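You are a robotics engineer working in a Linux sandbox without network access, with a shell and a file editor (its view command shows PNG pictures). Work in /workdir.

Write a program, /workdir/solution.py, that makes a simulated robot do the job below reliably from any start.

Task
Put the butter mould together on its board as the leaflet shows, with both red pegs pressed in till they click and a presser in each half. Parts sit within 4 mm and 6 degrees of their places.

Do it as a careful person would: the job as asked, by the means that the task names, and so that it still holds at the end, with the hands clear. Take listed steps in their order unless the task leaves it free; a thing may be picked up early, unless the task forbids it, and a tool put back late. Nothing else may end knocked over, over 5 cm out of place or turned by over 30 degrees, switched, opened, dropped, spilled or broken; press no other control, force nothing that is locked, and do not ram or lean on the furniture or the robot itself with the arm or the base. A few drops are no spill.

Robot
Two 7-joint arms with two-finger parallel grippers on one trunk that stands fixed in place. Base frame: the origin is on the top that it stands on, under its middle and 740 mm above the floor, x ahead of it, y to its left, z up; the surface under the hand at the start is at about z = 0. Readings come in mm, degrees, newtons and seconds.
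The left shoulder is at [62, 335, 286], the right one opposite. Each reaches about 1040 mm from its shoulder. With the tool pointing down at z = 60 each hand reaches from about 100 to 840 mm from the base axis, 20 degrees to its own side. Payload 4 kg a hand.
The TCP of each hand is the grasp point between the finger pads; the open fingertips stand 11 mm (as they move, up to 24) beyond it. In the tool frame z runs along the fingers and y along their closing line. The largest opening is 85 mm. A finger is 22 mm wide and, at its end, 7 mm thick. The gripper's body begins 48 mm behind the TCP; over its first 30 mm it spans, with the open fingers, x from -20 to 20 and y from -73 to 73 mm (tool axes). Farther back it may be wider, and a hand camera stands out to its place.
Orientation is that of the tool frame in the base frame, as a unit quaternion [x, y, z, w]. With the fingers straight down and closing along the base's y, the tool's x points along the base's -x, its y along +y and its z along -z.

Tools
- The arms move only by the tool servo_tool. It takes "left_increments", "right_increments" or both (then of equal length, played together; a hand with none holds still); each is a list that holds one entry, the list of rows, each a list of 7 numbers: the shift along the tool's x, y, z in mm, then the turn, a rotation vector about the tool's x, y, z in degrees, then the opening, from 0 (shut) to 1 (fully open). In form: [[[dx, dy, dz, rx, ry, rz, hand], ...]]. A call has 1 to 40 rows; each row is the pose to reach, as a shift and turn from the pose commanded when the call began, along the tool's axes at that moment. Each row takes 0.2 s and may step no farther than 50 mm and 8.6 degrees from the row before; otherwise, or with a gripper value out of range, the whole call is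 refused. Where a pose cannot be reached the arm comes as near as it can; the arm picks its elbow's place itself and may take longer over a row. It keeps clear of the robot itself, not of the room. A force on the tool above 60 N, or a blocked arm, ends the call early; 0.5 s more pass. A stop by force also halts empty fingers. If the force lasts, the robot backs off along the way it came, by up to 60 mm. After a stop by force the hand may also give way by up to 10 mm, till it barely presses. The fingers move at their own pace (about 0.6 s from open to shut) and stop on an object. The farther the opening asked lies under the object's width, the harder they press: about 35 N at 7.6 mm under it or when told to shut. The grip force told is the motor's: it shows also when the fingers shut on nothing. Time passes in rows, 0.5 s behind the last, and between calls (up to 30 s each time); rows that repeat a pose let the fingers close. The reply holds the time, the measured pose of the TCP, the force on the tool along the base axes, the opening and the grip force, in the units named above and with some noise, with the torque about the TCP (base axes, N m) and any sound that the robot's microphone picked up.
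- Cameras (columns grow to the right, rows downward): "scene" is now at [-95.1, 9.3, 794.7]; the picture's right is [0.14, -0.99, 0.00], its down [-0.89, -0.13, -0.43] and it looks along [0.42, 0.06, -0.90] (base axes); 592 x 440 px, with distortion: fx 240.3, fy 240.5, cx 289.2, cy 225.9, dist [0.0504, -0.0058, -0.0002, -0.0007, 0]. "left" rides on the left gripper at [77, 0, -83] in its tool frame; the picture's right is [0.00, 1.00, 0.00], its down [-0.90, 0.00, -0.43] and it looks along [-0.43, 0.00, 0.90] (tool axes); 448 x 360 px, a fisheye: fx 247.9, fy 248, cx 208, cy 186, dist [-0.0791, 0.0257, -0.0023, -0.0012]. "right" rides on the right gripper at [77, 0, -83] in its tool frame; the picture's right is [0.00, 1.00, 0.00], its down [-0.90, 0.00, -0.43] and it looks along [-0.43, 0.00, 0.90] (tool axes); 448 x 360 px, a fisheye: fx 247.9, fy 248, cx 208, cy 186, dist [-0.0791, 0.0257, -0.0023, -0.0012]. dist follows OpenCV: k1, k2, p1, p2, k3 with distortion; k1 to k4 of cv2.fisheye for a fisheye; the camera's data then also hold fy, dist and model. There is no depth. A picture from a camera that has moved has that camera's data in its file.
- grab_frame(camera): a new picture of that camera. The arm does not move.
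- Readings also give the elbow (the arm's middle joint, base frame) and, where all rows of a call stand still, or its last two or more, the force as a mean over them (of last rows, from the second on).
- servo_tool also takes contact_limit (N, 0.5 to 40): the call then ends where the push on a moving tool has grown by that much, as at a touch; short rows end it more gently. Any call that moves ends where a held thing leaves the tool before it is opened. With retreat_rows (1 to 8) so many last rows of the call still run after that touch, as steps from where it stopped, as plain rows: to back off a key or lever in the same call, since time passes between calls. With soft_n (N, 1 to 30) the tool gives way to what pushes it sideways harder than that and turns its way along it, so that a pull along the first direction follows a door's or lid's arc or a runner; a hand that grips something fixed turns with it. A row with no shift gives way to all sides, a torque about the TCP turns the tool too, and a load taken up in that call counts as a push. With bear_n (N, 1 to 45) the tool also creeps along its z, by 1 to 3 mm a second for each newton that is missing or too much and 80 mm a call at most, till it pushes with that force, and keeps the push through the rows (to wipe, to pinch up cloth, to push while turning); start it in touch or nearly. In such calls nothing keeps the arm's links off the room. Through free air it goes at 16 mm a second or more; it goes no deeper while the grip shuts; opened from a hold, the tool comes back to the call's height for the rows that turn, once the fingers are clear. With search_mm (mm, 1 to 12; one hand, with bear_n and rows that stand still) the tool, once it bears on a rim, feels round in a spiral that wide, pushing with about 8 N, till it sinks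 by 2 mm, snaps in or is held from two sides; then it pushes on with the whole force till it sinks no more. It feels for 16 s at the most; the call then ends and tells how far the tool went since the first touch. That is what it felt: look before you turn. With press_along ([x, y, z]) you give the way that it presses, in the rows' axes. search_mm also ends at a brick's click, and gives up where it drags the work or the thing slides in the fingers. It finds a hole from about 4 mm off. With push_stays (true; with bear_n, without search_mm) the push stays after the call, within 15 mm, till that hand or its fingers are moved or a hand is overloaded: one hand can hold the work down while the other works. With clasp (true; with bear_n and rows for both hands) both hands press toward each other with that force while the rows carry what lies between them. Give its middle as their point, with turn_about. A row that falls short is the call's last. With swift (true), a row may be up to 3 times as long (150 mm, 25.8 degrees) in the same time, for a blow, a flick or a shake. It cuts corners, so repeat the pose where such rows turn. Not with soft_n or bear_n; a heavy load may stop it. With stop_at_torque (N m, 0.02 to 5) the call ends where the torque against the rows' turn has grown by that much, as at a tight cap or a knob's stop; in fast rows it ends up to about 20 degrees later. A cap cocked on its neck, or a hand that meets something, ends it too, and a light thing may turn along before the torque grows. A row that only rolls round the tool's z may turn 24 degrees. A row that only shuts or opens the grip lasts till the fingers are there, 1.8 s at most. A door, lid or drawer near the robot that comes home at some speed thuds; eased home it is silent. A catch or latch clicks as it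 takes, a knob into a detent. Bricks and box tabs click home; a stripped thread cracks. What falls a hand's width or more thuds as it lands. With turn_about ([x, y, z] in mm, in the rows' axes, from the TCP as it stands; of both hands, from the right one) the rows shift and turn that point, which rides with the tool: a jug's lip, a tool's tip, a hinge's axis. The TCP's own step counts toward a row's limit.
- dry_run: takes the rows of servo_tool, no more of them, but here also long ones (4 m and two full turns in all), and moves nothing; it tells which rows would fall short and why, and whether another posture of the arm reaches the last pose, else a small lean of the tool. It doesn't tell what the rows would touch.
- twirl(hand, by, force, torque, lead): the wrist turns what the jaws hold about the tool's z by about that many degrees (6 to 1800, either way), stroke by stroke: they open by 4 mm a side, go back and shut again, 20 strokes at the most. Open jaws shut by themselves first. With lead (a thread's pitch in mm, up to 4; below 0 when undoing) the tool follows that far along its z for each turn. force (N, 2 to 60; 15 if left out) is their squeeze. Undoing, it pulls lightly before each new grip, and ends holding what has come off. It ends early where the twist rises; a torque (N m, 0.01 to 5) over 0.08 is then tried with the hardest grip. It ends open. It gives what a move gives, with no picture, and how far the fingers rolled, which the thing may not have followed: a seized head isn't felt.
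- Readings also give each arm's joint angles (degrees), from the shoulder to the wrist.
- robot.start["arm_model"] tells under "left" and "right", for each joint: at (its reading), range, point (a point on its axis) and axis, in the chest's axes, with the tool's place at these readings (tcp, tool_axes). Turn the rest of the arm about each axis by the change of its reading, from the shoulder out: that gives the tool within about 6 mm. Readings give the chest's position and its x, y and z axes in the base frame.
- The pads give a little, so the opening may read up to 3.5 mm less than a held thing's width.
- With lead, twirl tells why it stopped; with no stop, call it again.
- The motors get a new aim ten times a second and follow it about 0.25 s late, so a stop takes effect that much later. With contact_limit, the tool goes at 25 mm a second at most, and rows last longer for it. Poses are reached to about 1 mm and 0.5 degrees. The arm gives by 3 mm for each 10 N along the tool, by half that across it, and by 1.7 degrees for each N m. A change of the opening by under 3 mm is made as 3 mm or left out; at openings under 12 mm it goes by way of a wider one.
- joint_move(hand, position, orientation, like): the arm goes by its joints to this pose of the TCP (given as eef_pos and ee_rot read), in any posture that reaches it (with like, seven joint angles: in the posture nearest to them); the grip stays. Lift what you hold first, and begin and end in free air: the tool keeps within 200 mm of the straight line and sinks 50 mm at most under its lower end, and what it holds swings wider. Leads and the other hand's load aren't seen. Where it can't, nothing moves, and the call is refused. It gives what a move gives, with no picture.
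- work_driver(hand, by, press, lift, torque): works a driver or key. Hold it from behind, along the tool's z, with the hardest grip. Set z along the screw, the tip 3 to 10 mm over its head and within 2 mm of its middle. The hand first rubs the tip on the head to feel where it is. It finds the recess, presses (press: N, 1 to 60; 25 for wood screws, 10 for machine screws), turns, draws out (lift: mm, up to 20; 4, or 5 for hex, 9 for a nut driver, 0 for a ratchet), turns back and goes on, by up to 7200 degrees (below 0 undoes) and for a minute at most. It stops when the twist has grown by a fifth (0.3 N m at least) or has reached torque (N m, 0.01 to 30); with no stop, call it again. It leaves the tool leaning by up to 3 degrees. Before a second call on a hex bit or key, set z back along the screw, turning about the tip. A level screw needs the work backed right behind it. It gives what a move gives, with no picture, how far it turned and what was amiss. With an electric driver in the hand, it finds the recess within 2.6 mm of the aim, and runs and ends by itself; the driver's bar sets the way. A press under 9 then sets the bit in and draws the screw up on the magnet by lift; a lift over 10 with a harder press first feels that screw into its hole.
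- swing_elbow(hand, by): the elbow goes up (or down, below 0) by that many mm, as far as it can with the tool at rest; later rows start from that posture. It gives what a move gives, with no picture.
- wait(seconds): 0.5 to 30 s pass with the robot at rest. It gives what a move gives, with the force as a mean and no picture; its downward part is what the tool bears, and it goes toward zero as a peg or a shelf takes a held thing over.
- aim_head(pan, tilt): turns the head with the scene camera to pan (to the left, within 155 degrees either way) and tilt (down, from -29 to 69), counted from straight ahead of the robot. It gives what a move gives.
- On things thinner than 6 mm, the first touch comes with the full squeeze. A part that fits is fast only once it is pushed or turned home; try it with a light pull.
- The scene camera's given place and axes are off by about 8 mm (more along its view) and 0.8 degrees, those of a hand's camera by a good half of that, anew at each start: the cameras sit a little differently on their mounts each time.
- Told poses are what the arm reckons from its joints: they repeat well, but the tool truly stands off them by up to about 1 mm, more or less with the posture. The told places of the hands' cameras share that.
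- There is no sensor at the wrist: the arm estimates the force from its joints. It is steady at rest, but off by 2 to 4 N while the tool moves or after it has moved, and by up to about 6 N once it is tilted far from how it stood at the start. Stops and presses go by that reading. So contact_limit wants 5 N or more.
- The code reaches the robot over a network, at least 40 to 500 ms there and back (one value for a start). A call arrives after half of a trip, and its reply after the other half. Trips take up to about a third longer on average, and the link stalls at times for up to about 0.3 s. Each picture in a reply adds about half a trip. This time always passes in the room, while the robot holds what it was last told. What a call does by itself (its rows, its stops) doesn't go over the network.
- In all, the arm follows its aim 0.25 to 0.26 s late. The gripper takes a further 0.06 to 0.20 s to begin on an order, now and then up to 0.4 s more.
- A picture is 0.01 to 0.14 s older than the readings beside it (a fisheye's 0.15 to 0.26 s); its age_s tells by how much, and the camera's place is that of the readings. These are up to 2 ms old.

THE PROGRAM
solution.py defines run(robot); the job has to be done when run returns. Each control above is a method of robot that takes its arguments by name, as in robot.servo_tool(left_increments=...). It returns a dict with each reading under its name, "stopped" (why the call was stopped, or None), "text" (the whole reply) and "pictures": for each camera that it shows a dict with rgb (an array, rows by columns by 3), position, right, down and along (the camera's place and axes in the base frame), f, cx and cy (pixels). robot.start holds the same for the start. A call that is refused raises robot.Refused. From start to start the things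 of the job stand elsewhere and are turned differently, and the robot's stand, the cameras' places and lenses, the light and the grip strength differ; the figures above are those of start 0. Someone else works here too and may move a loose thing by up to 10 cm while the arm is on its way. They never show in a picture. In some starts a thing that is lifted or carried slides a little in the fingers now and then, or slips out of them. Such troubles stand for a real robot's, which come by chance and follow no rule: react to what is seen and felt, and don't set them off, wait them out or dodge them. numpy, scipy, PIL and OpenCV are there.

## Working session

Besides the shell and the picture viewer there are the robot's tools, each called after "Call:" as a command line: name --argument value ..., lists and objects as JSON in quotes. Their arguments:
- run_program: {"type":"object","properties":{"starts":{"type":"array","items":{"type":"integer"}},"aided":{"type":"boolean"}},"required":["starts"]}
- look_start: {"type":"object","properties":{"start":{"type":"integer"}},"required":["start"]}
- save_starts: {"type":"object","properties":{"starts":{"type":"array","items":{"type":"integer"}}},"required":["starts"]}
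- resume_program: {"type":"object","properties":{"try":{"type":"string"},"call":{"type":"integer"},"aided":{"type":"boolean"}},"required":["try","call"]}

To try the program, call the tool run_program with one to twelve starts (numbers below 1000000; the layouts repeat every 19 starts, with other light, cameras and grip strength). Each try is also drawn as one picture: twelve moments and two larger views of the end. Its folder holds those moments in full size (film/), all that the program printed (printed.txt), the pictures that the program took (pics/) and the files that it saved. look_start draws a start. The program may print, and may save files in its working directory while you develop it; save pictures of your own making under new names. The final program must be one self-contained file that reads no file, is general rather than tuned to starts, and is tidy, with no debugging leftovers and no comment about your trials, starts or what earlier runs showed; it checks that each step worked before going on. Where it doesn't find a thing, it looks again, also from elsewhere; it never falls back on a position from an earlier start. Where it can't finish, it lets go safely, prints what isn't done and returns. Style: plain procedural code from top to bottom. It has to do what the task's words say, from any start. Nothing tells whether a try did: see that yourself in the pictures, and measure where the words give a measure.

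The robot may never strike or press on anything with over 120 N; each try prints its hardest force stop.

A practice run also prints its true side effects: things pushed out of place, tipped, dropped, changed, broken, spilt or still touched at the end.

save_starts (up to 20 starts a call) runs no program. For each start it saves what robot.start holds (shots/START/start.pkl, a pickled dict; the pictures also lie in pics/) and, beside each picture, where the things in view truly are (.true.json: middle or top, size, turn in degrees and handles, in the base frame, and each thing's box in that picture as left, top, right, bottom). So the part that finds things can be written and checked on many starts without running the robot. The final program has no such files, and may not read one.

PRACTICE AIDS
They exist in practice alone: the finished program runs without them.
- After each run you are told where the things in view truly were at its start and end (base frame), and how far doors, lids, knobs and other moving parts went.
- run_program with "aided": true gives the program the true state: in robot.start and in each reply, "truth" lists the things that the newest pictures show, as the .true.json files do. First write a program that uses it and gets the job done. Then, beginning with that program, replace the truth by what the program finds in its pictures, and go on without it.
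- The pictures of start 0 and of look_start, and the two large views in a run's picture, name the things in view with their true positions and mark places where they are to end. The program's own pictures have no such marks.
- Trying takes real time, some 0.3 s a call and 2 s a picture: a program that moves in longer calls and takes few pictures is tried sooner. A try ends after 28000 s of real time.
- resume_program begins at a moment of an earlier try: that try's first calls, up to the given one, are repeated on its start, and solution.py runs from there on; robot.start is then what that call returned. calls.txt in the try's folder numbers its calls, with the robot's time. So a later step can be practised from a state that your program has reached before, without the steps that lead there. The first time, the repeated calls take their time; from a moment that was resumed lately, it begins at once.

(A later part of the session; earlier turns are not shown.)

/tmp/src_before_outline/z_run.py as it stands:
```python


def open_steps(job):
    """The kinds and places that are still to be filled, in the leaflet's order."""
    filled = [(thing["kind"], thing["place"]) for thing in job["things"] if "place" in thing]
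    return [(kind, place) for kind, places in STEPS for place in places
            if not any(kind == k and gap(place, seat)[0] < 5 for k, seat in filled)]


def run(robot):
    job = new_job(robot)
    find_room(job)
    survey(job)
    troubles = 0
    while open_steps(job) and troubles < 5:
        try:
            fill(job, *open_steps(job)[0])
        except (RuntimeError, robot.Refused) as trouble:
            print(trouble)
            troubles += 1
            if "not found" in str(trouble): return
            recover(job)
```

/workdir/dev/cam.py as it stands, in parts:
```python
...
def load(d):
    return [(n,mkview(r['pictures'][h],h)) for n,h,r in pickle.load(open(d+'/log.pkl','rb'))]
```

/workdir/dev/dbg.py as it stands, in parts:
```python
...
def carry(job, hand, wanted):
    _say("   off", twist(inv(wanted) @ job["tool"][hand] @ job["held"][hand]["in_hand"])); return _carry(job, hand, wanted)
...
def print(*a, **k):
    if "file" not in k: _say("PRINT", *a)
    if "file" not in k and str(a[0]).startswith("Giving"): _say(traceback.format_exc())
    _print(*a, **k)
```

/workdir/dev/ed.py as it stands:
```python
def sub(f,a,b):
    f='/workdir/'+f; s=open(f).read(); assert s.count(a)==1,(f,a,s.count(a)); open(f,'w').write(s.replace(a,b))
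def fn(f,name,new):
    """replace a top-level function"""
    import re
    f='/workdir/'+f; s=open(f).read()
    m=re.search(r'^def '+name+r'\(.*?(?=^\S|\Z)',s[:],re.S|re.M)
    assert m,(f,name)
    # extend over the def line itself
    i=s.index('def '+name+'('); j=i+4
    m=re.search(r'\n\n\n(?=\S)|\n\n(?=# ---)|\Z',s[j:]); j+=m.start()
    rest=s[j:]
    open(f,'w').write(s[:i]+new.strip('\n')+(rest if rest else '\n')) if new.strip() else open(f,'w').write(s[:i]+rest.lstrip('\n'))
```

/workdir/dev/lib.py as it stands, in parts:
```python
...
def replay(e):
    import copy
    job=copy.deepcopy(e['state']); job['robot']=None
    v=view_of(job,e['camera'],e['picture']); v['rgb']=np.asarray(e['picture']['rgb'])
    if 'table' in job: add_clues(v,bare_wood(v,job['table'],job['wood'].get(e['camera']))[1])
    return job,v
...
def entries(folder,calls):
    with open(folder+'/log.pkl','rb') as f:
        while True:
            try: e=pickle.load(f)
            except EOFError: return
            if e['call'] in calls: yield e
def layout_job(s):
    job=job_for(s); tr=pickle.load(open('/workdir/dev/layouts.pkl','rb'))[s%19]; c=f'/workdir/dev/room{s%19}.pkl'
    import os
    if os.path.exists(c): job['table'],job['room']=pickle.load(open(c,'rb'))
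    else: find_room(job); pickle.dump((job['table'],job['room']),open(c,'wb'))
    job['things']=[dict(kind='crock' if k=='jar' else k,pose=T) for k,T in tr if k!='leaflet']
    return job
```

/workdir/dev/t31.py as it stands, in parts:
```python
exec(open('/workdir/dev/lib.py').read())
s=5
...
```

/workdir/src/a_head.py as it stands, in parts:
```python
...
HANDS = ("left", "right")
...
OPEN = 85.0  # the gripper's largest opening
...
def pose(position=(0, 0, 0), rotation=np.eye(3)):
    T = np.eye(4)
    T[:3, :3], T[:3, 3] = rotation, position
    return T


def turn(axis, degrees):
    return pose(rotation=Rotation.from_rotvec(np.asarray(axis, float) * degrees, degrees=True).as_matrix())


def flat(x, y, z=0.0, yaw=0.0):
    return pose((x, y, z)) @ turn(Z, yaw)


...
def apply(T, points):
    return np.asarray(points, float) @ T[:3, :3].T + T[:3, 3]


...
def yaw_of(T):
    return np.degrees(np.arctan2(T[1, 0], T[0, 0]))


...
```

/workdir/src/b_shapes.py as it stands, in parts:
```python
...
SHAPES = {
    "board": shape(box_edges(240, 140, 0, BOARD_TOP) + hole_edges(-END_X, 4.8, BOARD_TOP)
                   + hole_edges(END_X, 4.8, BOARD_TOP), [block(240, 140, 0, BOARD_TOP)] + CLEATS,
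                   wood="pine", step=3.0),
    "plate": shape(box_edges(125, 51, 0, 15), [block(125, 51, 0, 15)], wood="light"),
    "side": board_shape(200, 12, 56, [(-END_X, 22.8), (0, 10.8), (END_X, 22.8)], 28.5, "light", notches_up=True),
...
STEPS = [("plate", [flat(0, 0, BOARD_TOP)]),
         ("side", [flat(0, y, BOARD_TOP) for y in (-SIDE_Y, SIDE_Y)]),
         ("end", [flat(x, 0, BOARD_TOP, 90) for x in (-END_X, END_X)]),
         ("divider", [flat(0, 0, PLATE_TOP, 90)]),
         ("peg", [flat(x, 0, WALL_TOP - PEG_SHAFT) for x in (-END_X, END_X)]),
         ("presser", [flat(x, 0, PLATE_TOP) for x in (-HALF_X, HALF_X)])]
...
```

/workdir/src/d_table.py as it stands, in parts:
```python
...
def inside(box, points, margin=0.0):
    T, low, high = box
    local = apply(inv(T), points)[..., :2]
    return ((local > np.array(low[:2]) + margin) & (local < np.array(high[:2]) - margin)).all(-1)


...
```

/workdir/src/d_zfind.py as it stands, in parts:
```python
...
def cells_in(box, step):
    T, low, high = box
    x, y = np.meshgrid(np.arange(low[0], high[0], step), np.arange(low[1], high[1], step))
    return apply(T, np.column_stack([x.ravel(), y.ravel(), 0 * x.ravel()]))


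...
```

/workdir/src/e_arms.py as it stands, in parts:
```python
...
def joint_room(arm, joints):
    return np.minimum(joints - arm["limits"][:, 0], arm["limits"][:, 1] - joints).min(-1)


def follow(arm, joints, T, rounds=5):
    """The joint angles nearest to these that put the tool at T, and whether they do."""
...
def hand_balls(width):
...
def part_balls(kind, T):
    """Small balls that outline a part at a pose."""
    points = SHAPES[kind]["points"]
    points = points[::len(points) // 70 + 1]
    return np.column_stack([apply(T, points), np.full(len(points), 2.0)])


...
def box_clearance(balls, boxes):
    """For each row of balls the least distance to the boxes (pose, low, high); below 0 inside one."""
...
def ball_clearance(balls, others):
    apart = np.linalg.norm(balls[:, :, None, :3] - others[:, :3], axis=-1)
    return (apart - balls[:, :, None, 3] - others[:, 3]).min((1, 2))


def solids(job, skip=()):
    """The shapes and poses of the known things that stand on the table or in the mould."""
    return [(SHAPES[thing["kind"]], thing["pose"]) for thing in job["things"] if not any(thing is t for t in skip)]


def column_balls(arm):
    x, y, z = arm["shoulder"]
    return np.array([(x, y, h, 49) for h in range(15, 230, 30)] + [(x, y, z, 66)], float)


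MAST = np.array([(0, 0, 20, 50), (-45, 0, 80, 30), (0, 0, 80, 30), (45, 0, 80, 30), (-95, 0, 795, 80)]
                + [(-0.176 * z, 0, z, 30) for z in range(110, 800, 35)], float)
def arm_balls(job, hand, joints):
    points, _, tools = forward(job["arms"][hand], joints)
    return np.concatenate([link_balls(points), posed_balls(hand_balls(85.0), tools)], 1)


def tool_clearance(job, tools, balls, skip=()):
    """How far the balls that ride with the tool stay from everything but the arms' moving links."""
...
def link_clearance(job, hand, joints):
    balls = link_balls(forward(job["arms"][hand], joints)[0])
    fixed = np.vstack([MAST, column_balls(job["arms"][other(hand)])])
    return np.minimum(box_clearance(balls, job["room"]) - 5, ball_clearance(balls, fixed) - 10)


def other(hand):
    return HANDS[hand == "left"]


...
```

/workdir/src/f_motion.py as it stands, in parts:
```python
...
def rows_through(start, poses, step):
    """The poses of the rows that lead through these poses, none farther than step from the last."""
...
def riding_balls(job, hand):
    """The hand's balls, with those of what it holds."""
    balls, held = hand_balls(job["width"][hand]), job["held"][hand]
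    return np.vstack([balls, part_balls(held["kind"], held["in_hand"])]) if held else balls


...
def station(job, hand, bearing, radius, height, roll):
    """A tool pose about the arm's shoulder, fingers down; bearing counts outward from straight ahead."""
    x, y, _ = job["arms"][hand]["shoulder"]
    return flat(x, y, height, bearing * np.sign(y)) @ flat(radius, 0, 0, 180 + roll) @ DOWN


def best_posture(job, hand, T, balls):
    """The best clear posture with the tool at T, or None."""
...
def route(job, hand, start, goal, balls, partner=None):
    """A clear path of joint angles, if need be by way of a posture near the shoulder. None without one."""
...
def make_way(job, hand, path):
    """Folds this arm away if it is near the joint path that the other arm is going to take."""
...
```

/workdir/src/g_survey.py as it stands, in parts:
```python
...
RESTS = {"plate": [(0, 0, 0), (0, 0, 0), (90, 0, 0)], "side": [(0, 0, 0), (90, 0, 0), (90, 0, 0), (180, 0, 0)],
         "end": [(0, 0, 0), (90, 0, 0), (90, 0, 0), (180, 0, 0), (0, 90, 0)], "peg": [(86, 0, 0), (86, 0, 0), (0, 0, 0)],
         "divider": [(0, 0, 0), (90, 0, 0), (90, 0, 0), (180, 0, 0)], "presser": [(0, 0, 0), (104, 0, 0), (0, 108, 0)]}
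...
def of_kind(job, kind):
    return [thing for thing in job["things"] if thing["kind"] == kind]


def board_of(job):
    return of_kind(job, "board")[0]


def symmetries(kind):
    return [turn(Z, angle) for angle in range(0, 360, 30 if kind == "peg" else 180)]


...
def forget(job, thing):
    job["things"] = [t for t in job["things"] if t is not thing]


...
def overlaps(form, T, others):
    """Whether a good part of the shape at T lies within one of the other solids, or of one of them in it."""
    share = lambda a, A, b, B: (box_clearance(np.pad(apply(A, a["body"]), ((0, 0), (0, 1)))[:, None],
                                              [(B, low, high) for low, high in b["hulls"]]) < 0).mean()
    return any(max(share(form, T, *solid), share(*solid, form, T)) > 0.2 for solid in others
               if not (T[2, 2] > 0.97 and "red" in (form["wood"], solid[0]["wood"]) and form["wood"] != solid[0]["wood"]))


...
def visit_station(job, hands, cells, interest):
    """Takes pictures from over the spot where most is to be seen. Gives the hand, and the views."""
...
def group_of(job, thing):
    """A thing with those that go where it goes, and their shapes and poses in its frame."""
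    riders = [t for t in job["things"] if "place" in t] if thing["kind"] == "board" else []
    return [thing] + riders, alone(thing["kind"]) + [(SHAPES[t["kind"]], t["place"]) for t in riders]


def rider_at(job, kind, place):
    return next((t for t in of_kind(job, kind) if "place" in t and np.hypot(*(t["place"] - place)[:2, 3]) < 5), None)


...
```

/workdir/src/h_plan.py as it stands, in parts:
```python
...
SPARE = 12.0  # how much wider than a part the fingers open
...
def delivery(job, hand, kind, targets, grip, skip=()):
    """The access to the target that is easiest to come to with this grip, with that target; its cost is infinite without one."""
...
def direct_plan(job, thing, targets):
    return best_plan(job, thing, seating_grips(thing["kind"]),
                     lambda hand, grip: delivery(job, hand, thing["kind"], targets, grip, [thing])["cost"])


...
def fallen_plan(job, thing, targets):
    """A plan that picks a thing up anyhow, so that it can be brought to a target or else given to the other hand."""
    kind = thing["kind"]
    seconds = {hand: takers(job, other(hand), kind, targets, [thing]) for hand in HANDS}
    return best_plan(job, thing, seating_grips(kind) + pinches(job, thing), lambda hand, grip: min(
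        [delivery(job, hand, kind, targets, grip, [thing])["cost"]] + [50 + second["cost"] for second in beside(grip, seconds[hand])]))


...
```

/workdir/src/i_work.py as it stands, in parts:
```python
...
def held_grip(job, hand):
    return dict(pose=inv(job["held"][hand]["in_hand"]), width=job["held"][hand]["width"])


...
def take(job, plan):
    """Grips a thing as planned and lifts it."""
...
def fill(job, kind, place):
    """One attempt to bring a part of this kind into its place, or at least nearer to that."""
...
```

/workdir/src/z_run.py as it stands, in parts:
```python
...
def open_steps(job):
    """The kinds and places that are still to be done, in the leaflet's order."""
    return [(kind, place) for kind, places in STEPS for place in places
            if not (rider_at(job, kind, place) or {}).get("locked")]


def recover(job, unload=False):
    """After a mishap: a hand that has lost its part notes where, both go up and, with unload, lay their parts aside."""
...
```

```bash
cd /workdir; grep -h -A1 -iE "moved|pushed" runs/02[01]*/printed.txt | sort | uniq -c | head; for d in runs/020* runs/021*; do echo $d $(grep -c "has been moved\|isn't where" $d/trace.txt) $(grep "has been moved\|isn't where" $d/trace.txt | head -3 | sed 's/.*Trouble: the//' | tr '\n' ' '); done; sed -n '/\[25[0-9]\]/,/\[470\]/p' runs/021_start10/trace.txt | grep -vE "pic [0-9]|off \[|is_seated.*True|relocate.*True" | cut -c1-190 | head -70
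```

```text
      1 --
      1 The mould is together.
      2 Trouble: the presser has been moved.
      1 Trouble: the right arm didn't get there (stopped in row 9 (right hand): the held thing left the tool; the commanded pose is now the measured one).
runs/020_start3 0
runs/020_start5 0
runs/020_start6 2 presser has been moved. presser isn't where it was.
runs/020_start7 0
runs/021_start10 1 presser has been moved.
runs/021_start11 0
runs/021_start12 14 plate isn't where it was. plate isn't where it was. plate isn't where it was.
runs/021_start13 0
runs/021_start14 0
runs/021_start15 1 board isn't where it was.
runs/021_start16 0
runs/021_start17 0
runs/021_start18 0
runs/021_start9 0
[253] joint_move left {'hand': 'left'} STOP:  pos [305.  -94.2 280.5] F [ 0.   0.6 -0.7] w 84.8 []
[264] find_fallen peg True [0.91, 0.91, 0.86, 0.86]  [ 223.  -164.    11.6    0.7    0.7    0. ]  (10.0s)
[264] direct_plan peg left tilt 27 cost 31 w18.0 at [ 4.7  2.7 96.9] (1.4s)
[264] direct_plan peg none (0.0s)
[281] look_at_load w17.9 [-38.8  -1.6 -88.6  -8.5  26.  -29.1] q[0.77, 0.76, 0.85] (1.1s)
[284] look_at_load w17.9 [-38.7  -1.7 -88.6  -8.7  25.9 -29. ] q[0.78, 0.78, 0.86] (1.4s)
[286] look_at_load w17.9 [-36.6  -1.9 -90.5  -8.7  25.1 -29. ] q[0.76, 0.77, 0.87] (1.1s)
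[288] look_at_load w17.9 [-36.6  -2.  -90.5  -8.8  25.1 -29. ] q[0.85, 0.85, 0.88] (1.0s)
[289] servo_tool left {'contact_limit': 7.0} STOP: stopped in row 18 (left hand): the force on the tool changed pos [239.  177.6 137.1] F [-0.8 -0.2 -4.4] w 17.9 []
[290] servo_tool left {'bear_n': 13} STOP:  pos [240.  178.  129.6] F [-1.5  0.1  9.4] w 17.9 []
[291] press_down eased: z 129.6 F [-1.3 -0.3  3.2] (8.2s)
[292] servo_tool left {'bear_n': 20} STOP:  pos [239.7 177.6 112.9] F [0.1 0.4 8.6] w 17.9 []
[293] servo_tool left {'bear_n': 25} STOP:  pos [240.1 177.4 102.6] F [-0.1  1.2 25.8] w 17.9 ['heard: snap']
[294] press_down eased: z 102.6 F [1.  0.2 6.5] (15.1s)
[294] set_in over -2.8 (30.5s)
[297] direct_plan peg none (0.0s)
[297] fallen_plan peg none (12.7s)
[297] PRINT Trouble: no hand can take the peg.
[313] find_fallen peg True [0.86, 0.86, 0.85, 0.85]  [ 222.3 -164.6   12.9   -0.8   -0.6   -0. ]  (8.3s)
[313] direct_plan peg none (0.0s)
[313] fallen_plan peg left tilt 27 cost 121 w8 at [-19.2 -14.9   3.7] (19.3s)
[328] PRINT Trouble: the fingers didn't get hold of the peg.
[329] servo_tool left {} STOP: stopped in row 3 (left hand): the held thing left the tool;  pos [ 253.4 -141.7   77.3] F [-0.4 -0.6 -1.3] w 0.0 []
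[329] PRINT Trouble: the left arm didn't get there (stopped in row 3 (left hand): the held thing left the tool; the commanded pose is now the measured one).
[348] find_fallen peg True [0.86, 0.85, 0.85, 0.85]  [ 222.2 -164.3   12.3   -0.8   -0.6   -0. ]  (8.8s)
[348] direct_plan peg none (0.0s)
[348] fallen_plan peg left tilt 38 cost 130 w8 at [-19.4 -13.8   2.4] (12.0s)
[361] look_at_load w7.7 [  16.5   -0.   -17.4   39.7 -123.1  -18.7] q[0.74, 0.72, 0.77] (1.1s)
[361] meeting [ 416.3   37.7  157.  -142.2   61.3] left at [-19.4 -13.9   2.2] z [ 0.  -0.9 -0.4] right at [ 1.5  2.5 96.5] z [-0.   1.  -0.3] (0.0s)
[364] look_at_load w7.7 [  16.1    0.8  -17.7   40.1 -122.9  -17.8] q[0.76, 0.7, 0.73] (1.0s)
[371] look_at_load w7.7 [  23.5    1.   -26.3   37.4 -113.9  -20.2] q[0.72, 0.72, 0.84] (1.1s)
[377] look_at_load w17.6 [ 17.4   1.4 -91.5   7.2 -11.  -59.7] q[0.61, 0.62, 0.73] (2.7s)
[379] PRINT Trouble: no clear way for the right arm.
[381] PRINT Trouble: no clear way for the right arm.
[383] PRINT Trouble: no clear way for the right arm.
[385] PRINT Trouble: no clear way for the right arm.
[387] PRINT Trouble: no clear way for the right arm.
[389] servo_tool right {} STOP: stopped in row 33 (right hand): the held thing left the tool pos [ 272.9 -150.5  262.8] F [-0.9  4.  -1.2] w 0.0 ['heard: thud']
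[389] PRINT Trouble: the right arm didn't get there (stopped in row 33 (right hand): the held thing left the tool; the commanded pose is now the measured one).
[411] find_fallen peg True [0.94, 0.91, 0.91, 0.91]  [ 318.6 -341.1    6.4   -0.2    1.     0.1]  (7.8s)
[411] direct_plan peg none (0.0s)
[411] fallen_plan peg left tilt 14 cost 110 w8 at [-5.1 22.1 30.5] (13.6s)
[426] look_at_load w7.7 [ 20.6   0.7 -31.6 -46.2 -58.6  66.8] q[0.83, 0.83, 0.82] (1.1s)
[426] meeting [333.   28.2 132.5 -13.4  35.2] left at [-4.5 22.1 30.2] z [ 0.  -0.6 -0.8] right at [ 1.5 -2.5 96.5] z [-0.   0.8 -0.7] (0.0s)
[431] joint_move left {'hand': 'left'} STOP:  pos [332.1  29.1 170.4] F [-0.7 -0.2 -1.1] w 7.7 []
[432] look_at_load w7.7 [ 20.5   0.5 -31.6 -46.4 -58.4  66.6] q[0.82, 0.82, 0.81] (1.2s)
[435] look_at_load w7.7 [ 20.4   0.4 -31.7 -46.4 -58.4  66.6] q[0.84, 0.84, 0.83] (1.5s)
[441] look_at_load w17.9 [ 20.3   0.3 -94.5  -7.3 -12.7  59.7] q[0.88, 0.88, 0.88] (1.2s)
[450] joint_move right {'hand': 'right'} STOP:  pos [215.8 321.5 229.4] F [ 0.1  0.5 -1.8] w 17.9 []
[451] look_at_load w17.9 [ 20.1   0.1 -94.6  -7.3 -12.7  59.7] q[0.82, 0.84, 0.87] (1.1s)
[453] look_at_load w17.9 [ 20.    0.1 -94.6  -7.2 -12.7  59.7] q[0.86, 0.85, 0.89] (1.1s)
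[455] look_at_load w17.9 [ 19.9   0.2 -94.6  -7.1 -12.7  59.7] q[0.85, 0.85, 0.85] (1.1s)
[456] servo_tool right {'contact_limit': 7.0} STOP: stopped in row 19 (right hand): the force on the tool change pos [217.2 322.5 136.6] F [ 0.3  1.8 -0.7] w 17.9 []
[457] servo_tool right {'bear_n': 13} STOP:  pos [216.9 323.4 135.7] F [-0.1 -0.3 12.8] w 17.9 []
[458] press_down eased: z 135.7 F [0.3 1.  9. ] (8.9s)
[459] servo_tool right {'bear_n': 20} STOP:  pos [216.7 323.2 108.5] F [-1.1 -0.9 10.7] w 17.9 []
[460] servo_tool right {'bear_n': 25} STOP:  pos [216.4 323.6 101.1] F [-2.9 -7.  25.9] w 17.9 ['heard: snap']
[461] press_down eased: z 101.1 F [-0.8 -2.1 16.2] (19.3s)
[461] set_in over -2.8 (36.4s)
[465] direct_plan presser right tilt 14 cost 17 w24.0 at [ 2.  -2.  72.7] (0.2s)
[465] direct_plan presser right tilt 0 cost 3 w24.0 at [ 0.   0.  70.8] (0.1s)
[470] joint_move right {'hand': 'right'} STOP:  pos [ 403.7 -100.9  202.5] F [ 0.5 -0.5 -1. ] w 35.5 []
```

```bash
cd /workdir; cat > dev/t32.py <<'EOF'
exec(open('/workdir/dev/lib.py').read())
e=next(entries('/workdir/runs/021_start10',(377,)))
job,v=replay(e)
print(job['joints'],job['tool'])
hand='right'; kind,place=open_steps_(job) if 0 else ('peg',[p for k,ps in STEPS if k=='peg' for p in ps if not rider_at(job,'peg',p)][0])
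b=board_of(job)['pose']
way=delivery(job,hand,'peg',[b@place@S for S in symmetries('peg')],held_grip(job,hand)); print(way['above'],way['over'][:3,3])
start,balls=job['joints'][hand],riding_balls(job,hand)
p=route(job,hand,start,way['above'],balls); print('free route',None if p is None else len(p))
def travel(job,hand,T,goal,**k):
    print('park',hand,T[:3,3],goal); job['joints'][hand]=goal
if p is not None:
    swept=arm_balls(job,hand,p); print(ball_clearance(swept,arm_balls(job,'left',job['joints']['left'])[0]).round())
    _leg=leg
    def leg(*a):
        r=_leg(*a); print('leg',a[1],a[3].round(),r is not None); return r
    make_way(job,'left',np.vstack([p,way['below']]))
    print(route(job,hand,start,way['above'],balls,arm_balls(job,'left',job['joints']['left'])[0]) is not None)
EOF
python3 dev/t32.py | head -70
```

```text
{'left': array([-39. ,  44.3, -38.3, 123. , -60. ,  49.3, 158.9]), 'right': array([  29.6,   39.1,   40. ,  126.1,  -86. ,   89.2, -170.4])} {'left': array([[ -0.17,  -0.99,   0.01, 412.1 ],
       [ -0.38,   0.05,  -0.92, 117.5 ],
       [  0.91,  -0.16,  -0.38, 206.8 ],
       [  0.  ,   0.  ,   0.  ,   1.  ]]), 'right': array([[ -0.5 ,   0.86,  -0.01, 405.8 ],
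       [  0.38,   0.23,   0.9 , -44.1 ],
       [  0.78,   0.45,  -0.44, 204.5 ],
       [  0.  ,   0.  ,   0.  ,   1.  ]])}
[74.4  43.83  0.82 57.25 -6.62 66.16 25.18] [214.31 321.32 228.5 ]
free route 64
[124. 124. 127. 132. 138. 144. 148. 154. 163. 174. 186. 200. 214. 227. 234. 242. 249. 257. 265. 273. 282. 292. 302. 312. 323. 334. 345. 356. 368. 380. 392. 392. 392. 381. 368. 356. 342. 328. 313.
 297. 280. 261. 241. 221. 200. 180. 161. 143. 122. 101.  82.  59.  40.  27.  15.  -4. -26. -24. -27. -18.   5.  28.   2.   2.]
leg left [-50.  -8.   0. 115.   0.  73.  90.] True
park left [214.17 513.65 300.  ] [-50.11  -8.24   0.2  115.39   0.03  72.86  90.3 ]
leg right [74. 44.  1. 57. -7. 66. 25.] False
leg right [ -0. -10.   0. 117.   0.  73.   0.] True
leg right [74. 44.  1. 57. -7. 66. 25.] True
True
```

```bash
cd /workdir; sed -n '/^\[377\]/,/^\[400\]/p' runs/021_start10/trace.txt | cut -c1-220; grep -E "^ *(37[6-9]|38[0-9])\b" runs/021_start10/calls.txt | cut -c1-200
```

```text
[377] pic 89 right outer/look_at_load/look
[377] look_at_load w17.6 [ 17.4   1.4 -91.5   7.2 -11.  -59.7] q[0.61, 0.62, 0.73] (2.7s)
[379] PRINT Trouble: no clear way for the right arm.
[381] PRINT Trouble: no clear way for the right arm.
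[383] PRINT Trouble: no clear way for the right arm.
[385] PRINT Trouble: no clear way for the right arm.
[387] PRINT Trouble: no clear way for the right arm.
[389] servo_tool right {} STOP: stopped in row 33 (right hand): the held thing left the tool pos [ 272.9 -150.5  262.8] F [-0.9  4.  -1.2] w 0.0 ['heard: thud']
[389] PRINT Trouble: the right arm didn't get there (stopped in row 33 (right hand): the held thing left the tool; the commanded pose is now the measured one).
[396] pic 90 left tour/visit_station/look
[401] pic 91 left tour/visit_station/look
[406] pic 92 right tour/visit_station/look
[411] pic 93 right tour/visit_station/look
[411] relocate block True [ 179.5 -269.6   -0.3  124.6    0.2] q[0.88] (0.5s)
[411] relocate presser True [ 403.5 -100.5   -0.1   80.6    0.2] q[0.86] (0.5s)
[411] relocate rack True [ 257.  -106.7   -0.3  117.2    0.3] q[0.89] (0.4s)
[411] find_fallen peg True [0.94, 0.91, 0.91, 0.91]  [ 318.6 -341.1    6.4   -0.2    1.     0.1]  (7.8s)
[411] direct_plan peg none (0.0s)
[411] fallen_plan peg left tilt 14 cost 110 w8 at [-5.1 22.1 30.5] (13.6s)
[418] pic 94 left take/come_down/look
[418] relocate peg True [ 323.6 -385.8    2.7 -175.9   84.5] q[0.76] (0.1s)
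[421] pic 95 left take/come_down/look
[421] relocate peg True [ 322.6 -385.4    2.6 -176.7   84.9] q[0.91] (0.1s)
[426] pic 96 left outer/look_at_load/look
[426] look_at_load w7.7 [ 20.6   0.7 -31.6 -46.2 -58.6  66.8] q[0.83, 0.83, 0.82] (1.1s)
[426] meeting [333.   28.2 132.5 -13.4  35.2] left at [-4.5 22.1 30.2] z [ 0.  -0.6 -0.8] right at [ 1.5 -2.5 96.5] z [-0.   0.8 -0.7] (0.0s)
[431] joint_move left {'hand': 'left'} STOP:  pos [332.1  29.1 170.4] F [-0.7 -0.2 -1.1] w 7.7 []
[432] pic 97 left outer/look_at_load/look
[432] look_at_load w7.7 [ 20.5   0.5 -31.6 -46.4 -58.4  66.6] q[0.82, 0.82, 0.81] (1.2s)
[435] pic 98 left outer/look_at_load/look
[435] look_at_load w7.7 [ 20.4   0.4 -31.7 -46.4 -58.4  66.6] q[0.84, 0.84, 0.83] (1.5s)
[441] pic 99 right outer/look_at_load/look
[441] look_at_load w17.9 [ 20.3   0.3 -94.5  -7.3 -12.7  59.7] q[0.88, 0.88, 0.88] (1.2s)
[450] joint_move right {'hand': 'right'} STOP:  pos [215.8 321.5 229.4] F [ 0.1  0.5 -1.8] w 17.9 []
[451] pic 100 right outer/look_at_load/look
[451] look_at_load w17.9 [ 20.1   0.1 -94.6  -7.3 -12.7  59.7] q[0.82, 0.84, 0.87] (1.1s)
[451] relocate board True [224.3 249.9  -0.7  97.    0. ] q[0.89] (0.2s)
[451]    off [-1.5 -0.3 35.5 -0.   0.1 -0.2]
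[453] pic 101 right outer/look_at_load/look
[453] look_at_load w17.9 [ 20.    0.1 -94.6  -7.2 -12.7  59.7] q[0.86, 0.85, 0.89] (1.1s)
[453] relocate board True [224.4 250.4  -0.8  97.    0. ] q[0.89] (0.2s)
[453]    off [ 0.1 -0.6 13.   0.   0.2  0.2]
[455] pic 102 right outer/look_at_load/look
[455] look_at_load w17.9 [ 19.9   0.2 -94.6  -7.1 -12.7  59.7] q[0.85, 0.85, 0.85] (1.1s)
[455] relocate board True [224.2 249.9  -1.2  97.    0. ] q[0.89] (0.2s)
[455]    off [ 0.1  1.1 76.3  0.1 -0.5  0.3]
[456] servo_tool right {'contact_limit': 7.0} STOP: stopped in row 19 (right hand): the force on the tool change pos [217.2 322.5 136.6] F [ 0.3  1.8 -0.7] w 17.9 []
[457] servo_tool right {'bear_n': 13} STOP:  pos [216.9 323.4 135.7] F [-0.1 -0.3 12.8] w 17.9 []
[458] press_down eased: z 135.7 F [0.3 1.  9. ] (8.9s)
[459] servo_tool right {'bear_n': 20} STOP:  pos [216.7 323.2 108.5] F [-1.1 -0.9 10.7] w 17.9 []
[460] servo_tool right {'bear_n': 25} STOP:  pos [216.4 323.6 101.1] F [-2.9 -7.  25.9] w 17.9 ['heard: snap']
[461] press_down eased: z 101.1 F [-0.8 -2.1 16.2] (19.3s)
[461] set_in over -2.8 (36.4s)
[465] pic 103 right work_on/fill/look
[465] relocate board True [224.4 250.1  -0.9  97.1   0. ] q[0.9] (0.2s)
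[465] is_seated peg True q[0.77, 0.78] [ 0.8  0.3  1.5 -0.3 -0.4  0. ] (0.0s)
[465] direct_plan presser right tilt 14 cost 17 w24.0 at [ 2.  -2.  72.7] (0.2s)
[465] direct_plan presser right tilt 0 cost 3 w24.0 at [ 0.   0.  70.8] (0.1s)
[470] joint_move right {'hand': 'right'} STOP:  pos [ 403.7 -100.9  202.5] F [ 0.5 -0.5 -1. ] w 35.5 []
[471] pic 104 right take/come_down/look
[471] relocate presser True [ 404.4 -100.1    0.1   80.1    0.2] q[0.85] (0.1s)
[474] pic 105 right take/come_down/look
[474] relocate presser True [ 403.8 -100.4    0.5   80.6    0.5] q[0.83] (0.1s)
[479] pic 106 right outer/look_at_load/look
[479] look_at_load w24.0 [  0.2  -0.2 -71.   -0.4  -0.1  -0.2] q[0.77, 0.78, 0.78] (1.3s)
[482] pic 107 right outer/look_at_load/look
[482] look_at_load w24.0 [  0.1  -0.4 -71.   -0.7  -0.    0. ] q[0.78, 0.77, 0.77] (1.2s)
[482] relocate board True [223.6 250.2  -0.1  96.9   0. ] q[0.89] (0.2s)
[482]    off [-0.  -0.7 34.5  0.  -0.   0.6]
[484] pic 108 right outer/look_at_load/look
[484] look_at_load w24.0 [  0.3  -0.4 -71.   -0.7  -0.1  -0.2] q[0.75, 0.75, 0.78] (1.4s)
[484] relocate board True [224.  250.1  -0.1  97.    0.1] q[0.88] (0.2s)
[484]    off [-0.1 -0.  14.2 -0.1 -0.   0. ]
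[486] pic 109 right outer/look_at_load/look
[486] look_at_load w24.0 [  0.3  -0.5 -71.   -0.8  -0.   -0.2] q[0.83, 0.83, 0.83] (1.2s)
[486] relocate board True [223.7 250.2  -0.6  97.    0. ] q[0.86] (0.2s)
[486]    off [-0.1 -0.1 49.  -0.  -0.  -0.5]
[487] servo_tool right {'contact_limit': 7.0} STOP: stopped in row 20 (right hand): the force on the tool change pos [228.3 216.1 106.3] F [-0.2  0.   0.7] w 24.0 []
[487] set_in over 0.9 (7.4s)
[490] pic 110 right work_on/fill/look
[490] relocate board True [223.9 250.2  -0.8  97.    0. ] q[0.88] (0.2s)
[490] is_seated presser True q[0.84, 0.85] [-0.7  0.1  1.3 -0.2  0.7  0.1] (0.1s)
[490] direct_plan presser right tilt 14 cost 22 w24.0 at [ 2.9  0.  72.7] (0.2s)
[495] pic 111 right take/come_down/look
[495] relocate presser True [ 232.1 -355.5   -0.1   23.4    0.1] q[0.52, 0.82, 0.59, 0.6, 0.51] (0.5s)
[495] PRINT Trouble: the presser has been moved.
[495] direct_plan presser right tilt 27 cost 24 w24.0 at [ 5.3 -0.  73.2] (0.6s)
[500] pic 112 right take/come_down/look
[500] relocate presser True [ 232.1 -355.5   -0.1   23.9    0. ] q[0.83] (0.1s)
[503] pic 113 right take/come_down/look
[503] relocate presser True [ 231.7 -356.1   -0.6   24.     0.1] q[0.84] (0.1s)
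[508] pic 114 right outer/look_at_load/look
[508] look_at_load w24.0 [-28.7  -0.8 -67.   -1.1  27.   -0. ] q[0.79, 0.79, 0.81] (1.1s)
[511] pic 115 right outer/look_at_load/look
[511] look_at_load w24.0 [-28.8  -0.7 -66.7  -1.2  27.1  -0.3] q[0.82, 0.83, 0.81] (1.1s)
[511] relocate board True [223.8 250.4  -0.9  96.9   0. ] q[0.85] (0.2s)
[511]    off [ 1.1  2.  34.1 -0.1 -0.  -0.2]
[513] pic 116 right outer/look_at_load/look
[513] look_at_load w24.0 [-29.1  -0.5 -66.5  -0.7  27.1   0.7] q[0.75, 0.75, 0.75] (1.1s)
[513] relocate board True [223.7 250.3  -0.7  96.9   0. ] q[0.83] (0.1s)
[513]    off [ 0.3  0.1 14.3 -0.4 -0.   0.9]
[515] pic 117 right outer/look_at_load/look
[515] look_at_load w24.0 [-29.1  -0.4 -66.4  -0.5  27.1   0.4] q[0.8, 0.81, 0.8] (1.1s)
[515] relocate board True [223.6 250.6  -0.8  96.9   0.1] q[0.83] (0.1s)
[515]    off [ 0.2 -0.  49.3 -0.2 -0.1 -0.2]
[516] servo_tool right {'contact_limit': 7.0} STOP: stopped in row 20 (right hand): the force on the tool change pos [220.4 280.9 106.5] F [-1.1  0.4  0.9] w 24.0 []
[516] set_in over -0.1 (8.1s)
[519] pic 118 right work_on/fill/look
[519] relocate board True [223.6 250.7  -1.   96.9   0.1] q[0.83] (0.2s)
[519] is_seated presser True q[0.87, 0.78] [ 0.9 -0.1  1.6 -0.1  1.1 -0.4] (0.1s)
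[524] pic 119 left tour/visit_station/look
[529] pic 120 left tour/visit_station/look
[532] pic 121 left tour/visit_station/look
[537] pic 122 left tour/visit_station/look
[537] relocate board True [224.  250.6  -0.   97.    0.1] q[0.89] (0.8s)
[537] relocate board True [224.  250.6  -0.   97.    0.1] q[0.89] (0.8s)
[537] is_seated divider True q[0.87, 0.87] [ 0.  -0.4 -0.  -0.9  0.1  0.1] (0.2s)
[537] is_seated presser True q[0.82, 0.86] [ 0.6 -0.2 -0.  -0.4  0.4 -0. ] (0.2s)
[537] is_seated presser True q[0.85, 0.82] [ 0.9 -0.1 -0.2 -0.  -0.3 -0.6] (0.2s)
[537] PRINT The mould is together.
376 774.0 s servo_tool
377 774.1 s grab_frame
378 775.3 s dry_run
379 781.6 s servo_tool
380 789.0 s dry_run
381 790.1 s servo_tool
382 797.5 s dry_run
383 798.6 s servo_tool
384 806.1 s dry_run
385 807.2 s servo_tool
386 814.6 s dry_run
387 815.7 s servo_tool
388 822.7 s dry_run
389 830.0 s servo_tool
```

```bash
cd /workdir; cat > solution.py <<'EOF'
def run(robot):
    for k in ("left_joint angles","right_joint angles","left_eef_pos","right_eef_pos","left_elbow"):
        print(k, robot.start.get(k))
EOF
```

```text
(no output)
```

Call:
resume_program --try "021_start10" --call 383

```text
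start 10: the program ran to its end; ended at 799 s after 0 calls; force stops 0; side effects: bm peg1 is still touched; picture: runs/022_start10/film.png
truly, at the start (base frame, mm): mould board middle [224.0, 250.0, 14.0], turned -83.0 degrees; carved plate middle [396.0, 76.0, 8.0], turned 89.0 degrees; long side board middle [257.0, -107.0, 36.0], turned -62.0 degrees; thick end board middle [157.0, 471.0, 28.0], turned -67.0 degrees; butter presser middle [254.0, -401.0, 34.0], turned -161.0 degrees; long side board middle [303.0, -83.0, 36.0], turned -62.0 degrees; thick end board middle [314.0, 503.0, 28.0], turned 133.0 degrees; butter presser middle [404.0, -101.0, 34.0], turned -100.0 degrees; thin divider middle [211.0, -131.0, 28.0], turned -62.0 degrees; locking peg middle [159.0, -284.0, 50.0], turned -56.0 degrees; locking peg middle [201.0, -256.0, 50.0], turned -56.0 degrees; leaflet middle [579.0, 107.0, 133.0], turned -90.0 degrees; cream crock middle [570.0, -320.0, 59.0], turned -90.0 degrees; draining rack middle [257.0, -107.0, 10.0], turned -62.0 degrees; butter crock middle [570.0, 520.0, 59.0], turned -90.0 degrees; peg block middle [180.0, -270.0, 23.0], turned -56.0 degrees
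truly, at the end (base frame, mm): mould board middle [224.0, 250.0, 14.0], turned -83.0 degrees; carved plate middle [224.0, 251.0, 28.0], turned 97.0 degrees; long side board middle [192.0, 246.0, 48.0], turned -83.0 degrees; thick end board middle [214.0, 325.0, 48.0], turned -173.0 degrees; butter presser middle [254.0, -401.0, 34.0], turned -161.0 degrees; long side board middle [256.0, 254.0, 48.0], turned -83.0 degrees; thick end board middle [233.0, 175.0, 48.0], turned -173.0 degrees; butter presser middle [404.0, -101.0, 34.0], turned -100.0 degrees; thin divider middle [224.0, 250.0, 55.0], turned -173.0 degrees; locking peg middle [233.0, 176.0, 53.0], turned -76.0 degrees; locking peg middle [410.0, 0.0, 177.0], turned -110.0 degrees; leaflet middle [579.0, 107.0, 133.0], turned -90.0 degrees; draining rack middle [257.0, -107.0, 10.0], turned -63.0 degrees; cream crock middle [570.0, -320.0, 59.0], turned -90.0 degrees; peg block middle [180.0, -269.0, 23.0], turned -56.0 degrees; butter crock middle [570.0, 520.0, 59.0], turned -90.0 degrees
left_joint angles [-28.2, -8.4, -2.3, 115.4, -0.5, 72.8, 0.8]
right_joint angles [29.6, 39.1, 39.9, 126.1, -86.0, 89.2, -170.4]
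left_eef_pos [277.1, 431.1, 300.4]
right_eef_pos [406.0, -44.2, 204.4]
left_elbow [3.0, 306.0, 701.9]
```

```bash
cd /workdir; cat > /tmp/e1.py <<'EOF'
exec(open('/workdir/dev/ed.py').read())
fn('src/f_motion.py','make_way','''
def make_way(job, hand, path):
    """Folds this arm away if it is near the joint path that the other arm is going to take."""
    swept = arm_balls(job, other(hand), path[::-1][::len(path) // 12 + 1])
    swept[:, 10:, 3] += 45.0 * bool(job["held"][other(hand)])
    rooms = lambda joints: np.array([min(ball_clearance(swept, link).min(), 110)
                                     for link in np.split(arm_balls(job, hand, joints)[0], (5, 10))])
    merit = lambda joints: rooms(joints).min() + rooms(joints).mean()
    now, balls, options = job["joints"][hand], riding_balls(job, hand), []
    if rooms(now).min() > 60:
        return
    least = merit(now) + 5
    for T in [station(job, hand, bearing, 240, 300, roll) for bearing in range(-75, 151, 25) for roll in (-90, 0, 90)]:
        joints = best_posture(job, hand, T, balls)
        if joints is not None and merit(joints) > least:
            options.append((np.abs(joints - now)[[0, 6]] @ (0.15, 0.05) - merit(joints), T, joints))
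    partner = arm_balls(job, other(hand), job["joints"][other(hand)])[0]
    for _, T, joints in sorted(options, key=lambda option: option[0]):
        if leg(job, hand, now, joints, balls, partner) is not None:
            return travel(job, hand, T, joints, may_park=False)
''')
EOF
python3 /tmp/e1.py; cat > dev/stub.py <<'EOF'
exec(open('/workdir/dev/lib.py').read()); exec(open('/workdir/src/z_run.py').read())
# kinematic stand-in with perfect sight: only the planning is tested.   stub.py mode first count
import traceback
LOG=[]
def glide(job,hand,poses,opening=None,step=40.0,rest=1,leeway=5.0,**o):
    if opening is not None: job['opening'][hand]=job['width'][hand]=float(np.clip(opening,0,OPEN))
    if job['held'][hand]: job['width'][hand]=job['held'][hand]['width']
    arm=job['arms'][hand]
    for T in rows_through(job['aim'][hand],poses,step):
        j,ok=follow(arm,job['joints'][hand],T,4); job['joints'][hand]=j[0]
    if not ok[0] or joint_room(arm,j[0])<-3: LOG.append('SHORT')
    job['aim'][hand]=job['tool'][hand]=T
def reachable(job,hand,poses):
    j=job['joints'][hand]
    for T in rows_through(job['aim'][hand],poses,40):
        j,ok=follow(job['arms'][hand],j,T,4)
        if not ok[0] or joint_room(job['arms'][hand],j[0])<0: return False
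    return True
def move_by_joints(job,hand,joints,T): job['joints'][hand]=joints; job['aim'][hand]=job['tool'][hand]=T
look=lambda job,hand: None
relocate=lambda *a: True
is_seated=lambda *a: True
holding=lambda *a: True
def look_at_load(job,hand): job['width'][hand]=job['held'][hand]['width']
def set_in(job,hand,seat):
    glide(job,hand,[carry(job,hand,board_of(job)['pose']@seat)]); job['clicks']+=1; return 0.0
def look_again(job,thing):
    cells=cells_in(job['table'],40.0); cells=cells[cells[:,0]>-60]
    visit_station(job,[h for h in HANDS if not job['held'][h]],cells,0.03+np.exp(-(np.linalg.norm((cells-thing['pose'][:3,3])[:,:2],axis=1)/120)**2))
def _w(name):
    inner=globals()[name]
    def outer(*a,**k):
        r=inner(*a,**k); LOG.append(name+('' if r else '-')); return r
    globals()[name]=outer
_w('hand_over'); _w('put_down')
def print(*a,**k): LOG.append(' '.join(map(str,a)))
class R: Refused=ZeroDivisionError
def scenario(seed,mode):
    rng=np.random.default_rng(seed); s=seed%19; job=layout_job(s); job['robot']=R; job['wood']=dict(left=0,right=0)
    L=[T for k,T in pickle.load(open('/workdir/dev/layouts.pkl','rb'))[s] if k=='leaflet']
    job['room'][0]=((L[0]@pose((0,-96,3)) if (L[0]@pose((0,-96,3)))[0,3]<L[0][0,3] else L[0]@turn(Z,180)@pose((0,-96,3)))@turn(X,-27),(-215,-3,-8),(215,178,305))
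    board=board_of(job); steps=open_steps(job); k=rng.integers(10)
    for kind,place in steps[:k]:
        th=[t for t in of_kind(job,kind) if 'place' not in t][0]; th.update(place=place,pose=board['pose']@place,locked=True)
    kind,place=steps[k]; loose=[t for t in of_kind(job,kind) if 'place' not in t]; th=loose[0]
    for t in loose[1:]: forget(job,t)
    if mode=='board': th,moved=board,'board'
    else: moved=kind
    form=SHAPES[moved]; old=th['pose']
    fixed=np.vstack([MAST]+[column_balls(a) for a in job['arms'].values()])
    for _ in range(500):
        if mode=='fall':
            rest=turn(RESTS[kind][rng.integers(len(RESTS[kind]))],1.0)
            if kind=='plate' and rng.random()<.3: rest=turn(X,180)
            p=old[:2,3]+(board['pose'][:2,3]-old[:2,3])*rng.random()**2+rng.normal(0,45,2); yaw=rng.uniform(0,360)
            rest=pose(-apply(rest,form['middle'])*(1,1,0)-apply(rest,form['points'])[:,2].min()*Z)@rest
        else:
            rest=np.eye(4); a=rng.uniform(0,6.28); p=old[:2,3]+rng.uniform(40,100)*np.array([np.cos(a),np.sin(a)]); yaw=yaw_of(old)+rng.uniform(-25,25)
        T=flat(*p,0,yaw)@rest; b=part_balls(moved,T)[None]; b[...,3]=0
        oth=group_of(job,th)[0]
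        if min(box_clearance(b,[(P,f['low'],f['high']) for f,P in solids(job,oth)]+job['room'])[0],ball_clearance(b,fixed)[0])>(1 if mode=='fall' else 12) and inside(job['table'],b[0,:,:3],10).all() and not overlaps(form,T,solids(job,oth)): break
    else: return None
    th['pose']=T
    for r in group_of(job,th)[0][1:]: r['pose']=T@r['place']
    return job,th,kind,place
def attempt(seed,mode):
    sc=scenario(seed,mode)
    if not sc: return
    job,th,kind,place=sc; LOG.clear(); t=time.time(); n=len(open_steps(job)); T=th['pose']
    look_again(job,th); look_again(job,th); ok=False; mishap=False
    for a in range(6):
        try:
            if mishap: recover(job,a%5==4)
            mishap=False; job['doubted'].clear(); fill(job,kind,place)
            if len(open_steps(job))<n: ok=True; break
        except RuntimeError as e:
            LOG.append(str(e)); mishap=True
            if LOG.count(str(e))>1 and 'no hand' in str(e): break
    sys.stdout.write(f"{seed} {'ok  ' if ok else 'FAIL'} {kind} {apply(T,SHAPES[th['kind']]['middle']).round()} up{T[2,:3].round(1)} {time.time()-t:.0f}s {LOG}\n"); sys.stdout.flush()
if __name__=='__main__':
    for seed in (range(int(sys.argv[2]),int(sys.argv[2])+int(sys.argv[3])) if sys.argv[2]!='-' else map(int,sys.argv[3:])): attempt(seed,sys.argv[1])
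EOF
export OMP_NUM_THREADS=1 OPENBLAS_NUM_THREADS=1; (timeout 550 python3 dev/stub.py move 0 200 > /tmp/a.txt 2>&1 &  timeout 550 python3 dev/stub.py fall 1000 200 > /tmp/b.txt 2>&1; wait); wc -l /tmp/a.txt /tmp/b.txt; grep -v "\[\]$" /tmp/a.txt | cut -c1-230; echo; grep -v "s \[\]$\|s \['hand_over'\]$" /tmp/b.txt | cut -c1-230
```

```text
  184 /tmp/a.txt
   27 /tmp/b.txt
  211 total
20 FAIL presser [ -6. 225.  34.] up[0. 0. 1.] 38s ['no clear way for the left arm', 'no clear way for the left arm', 'no clear way for the left arm', 'no clear way for the left arm', 'no clear way for the left arm', 'no clear way 
43 ok   divider [ 142. -429.   20.] up[0. 0. 1.] 1s ['SHORT', 'SHORT', 'SHORT', 'SHORT']
53 ok   peg [ 325. -241.   44.] up[0. 0. 1.] 8s ['SHORT', 'SHORT']
58 ok   divider [141. 268.  20.] up[0. 0. 1.] 4s ['hand_over']
96 FAIL presser [-39. 197.  34.] up[0. 0. 1.] 34s ['no clear way for the left arm', 'no clear way for the left arm', 'no clear way for the left arm', 'no clear way for the left arm', 'no clear way for the left arm', 'no clear way 
150 ok   divider [  91. -257.   20.] up[0. 0. 1.] 4s ['hand_over']
184 FAIL end [-51. 114.  28.] up[0. 0. 1.] 32s ['no clear way for the left arm', 'no clear way for the left arm', 'no clear way for the left arm', 'no clear way for the left arm', 'no clear way for the left arm', 'no clear way for
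```

```bash
cd /workdir; cat /tmp/b.txt | cut -c1-150; cat > dev/t33.py <<'EOF'
__name__='x'; exec(open('/workdir/dev/stub.py').read())
import builtins; print=builtins.print
for seed in map(int,sys.argv[2:]):
    job,th,kind,place=scenario(seed,sys.argv[1]); look_again(job,th); look_again(job,th)
    targets=[board_of(job)['pose']@place@S for S in symmetries(kind)]
    p=direct_plan(job,th,targets)
    if 'hand' not in p: p=fallen_plan(job,th,targets)
    h=p['hand']; print(seed,h,p['cost'],p['over'][:3,3],p['over'][:3,2],p['above'],job['joints'][h])
    b=riding_balls(job,h); print(job['width'][h],tool_clearance(job,p['over'],b),link_clearance(job,h,p['above']), route(job,h,job['joints'][h],p['above'],b) is not None,route(job,h,job['joints'][h],p['above'],hand_balls(p['grip']['width']+SPARE)) is not None)
EOF
python3 dev/t33.py move 20 96 184
```

```text
1000 ok   side [420. -18.   6.] up[0. 1. 0.] 7s ['hand_over']
1001 ok   presser [ 136. -171.   19.] up[ 0.   1.  -0.2] 8s ['hand_over']
1002 ok   peg [ 214. -385.    7.] up[0.  1.  0.1] 29s ['hand_over']
1003 ok   side [171.  82.  28.] up[ 0.  0. -1.] 8s ['hand_over']
1004 ok   peg [ 303. -325.   44.] up[0. 0. 1.] 6s []
1005 ok   end [288. 434.  28.] up[0. 0. 1.] 1s []
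1006 ok   divider [   8. -128.   20.] up[0. 0. 1.] 1s []
1007 ok   plate [389. 222.   7.] up[0. 0. 1.] 1s []
1008 ok   end [517. 479.  28.] up[0. 0. 1.] 1s []
1009 ok   peg [ 285. -330.    7.] up[0.  1.  0.1] 34s ['hand_over']
1010 ok   peg [ 332. -351.    7.] up[0.  1.  0.1] 25s ['hand_over']
1011 ok   side [160. -67.   6.] up[0. 1. 0.] 6s ['hand_over']
1012 ok   peg [ 362. -465.    7.] up[0.  1.  0.1] 33s ['hand_over']
1013 ok   side [292. -59.   6.] up[0. 1. 0.] 5s ['hand_over']
1014 ok   divider [ 182. -382.    5.] up[0. 1. 0.] 3s ['hand_over']
1015 ok   divider [ 184. -105.    5.] up[0. 1. 0.] 3s ['hand_over']
1016 ok   peg [252. -27.   7.] up[0.  1.  0.1] 26s ['hand_over']
1017 ok   presser [385. -15.  21.] up[-1.   0.  -0.3] 9s ['hand_over']
1018 ok   presser [ 327. -150.   19.] up[ 0.   1.  -0.2] 10s ['hand_over']
1019 ok   end [341. 280.  11.] up[0. 1. 0.] 3s ['hand_over']
1020 ok   presser [ 199. -574.   19.] up[ 0.   1.  -0.2] 7s ['hand_over']
1021 ok   side [ 230. -263.    6.] up[0. 1. 0.] 5s ['hand_over']
1022 ok   presser [ 124. -196.   19.] up[ 0.   1.  -0.2] 8s ['hand_over']
1023 ok   side [233.  22.   6.] up[0. 1. 0.] 7s ['hand_over']
1024 ok   divider [ 97. -27.  20.] up[0. 0. 1.] 4s ['hand_over']
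1025 ok   peg [ 225. -172.   44.] up[0. 0. 1.] 3s []
1026 ok   peg [ 255. -167.    7.] up[0.  1.  0.1] 34s ['hand_over']
20 left 31.342151863980572 [-12.97 222.98 204.51] [ 0.6   0.13 -0.79] [148.28  14.1   -2.24 127.31  11.42  75.64  10.68] [ 43.91  -2.67 -14.95 114.34  -0.73  68.23 -88.57]
85.0 [31.57] [122.84] False False
96 left 26.615333447951144 [-43.85 193.88 205.18] [ 0.37  0.26 -0.89] [133.75  11.21  -1.15 122.63   4.7   72.91   6.98] [ 43.91  -2.67 -14.95 114.34  -0.73  68.23 -88.57]
85.0 [42.79] [41.1] False False
184 left 21.06550345157541 [-54.23 113.74 186.84] [ 0.24 -0.01 -0.97] [121.51   8.03 -11.06 125.43  14.78  56.61  41.29] [ 38.77  -2.62 -19.81 114.2   -0.96  68.26  91.79]
85.0 [2.34] [33.03] False False
```

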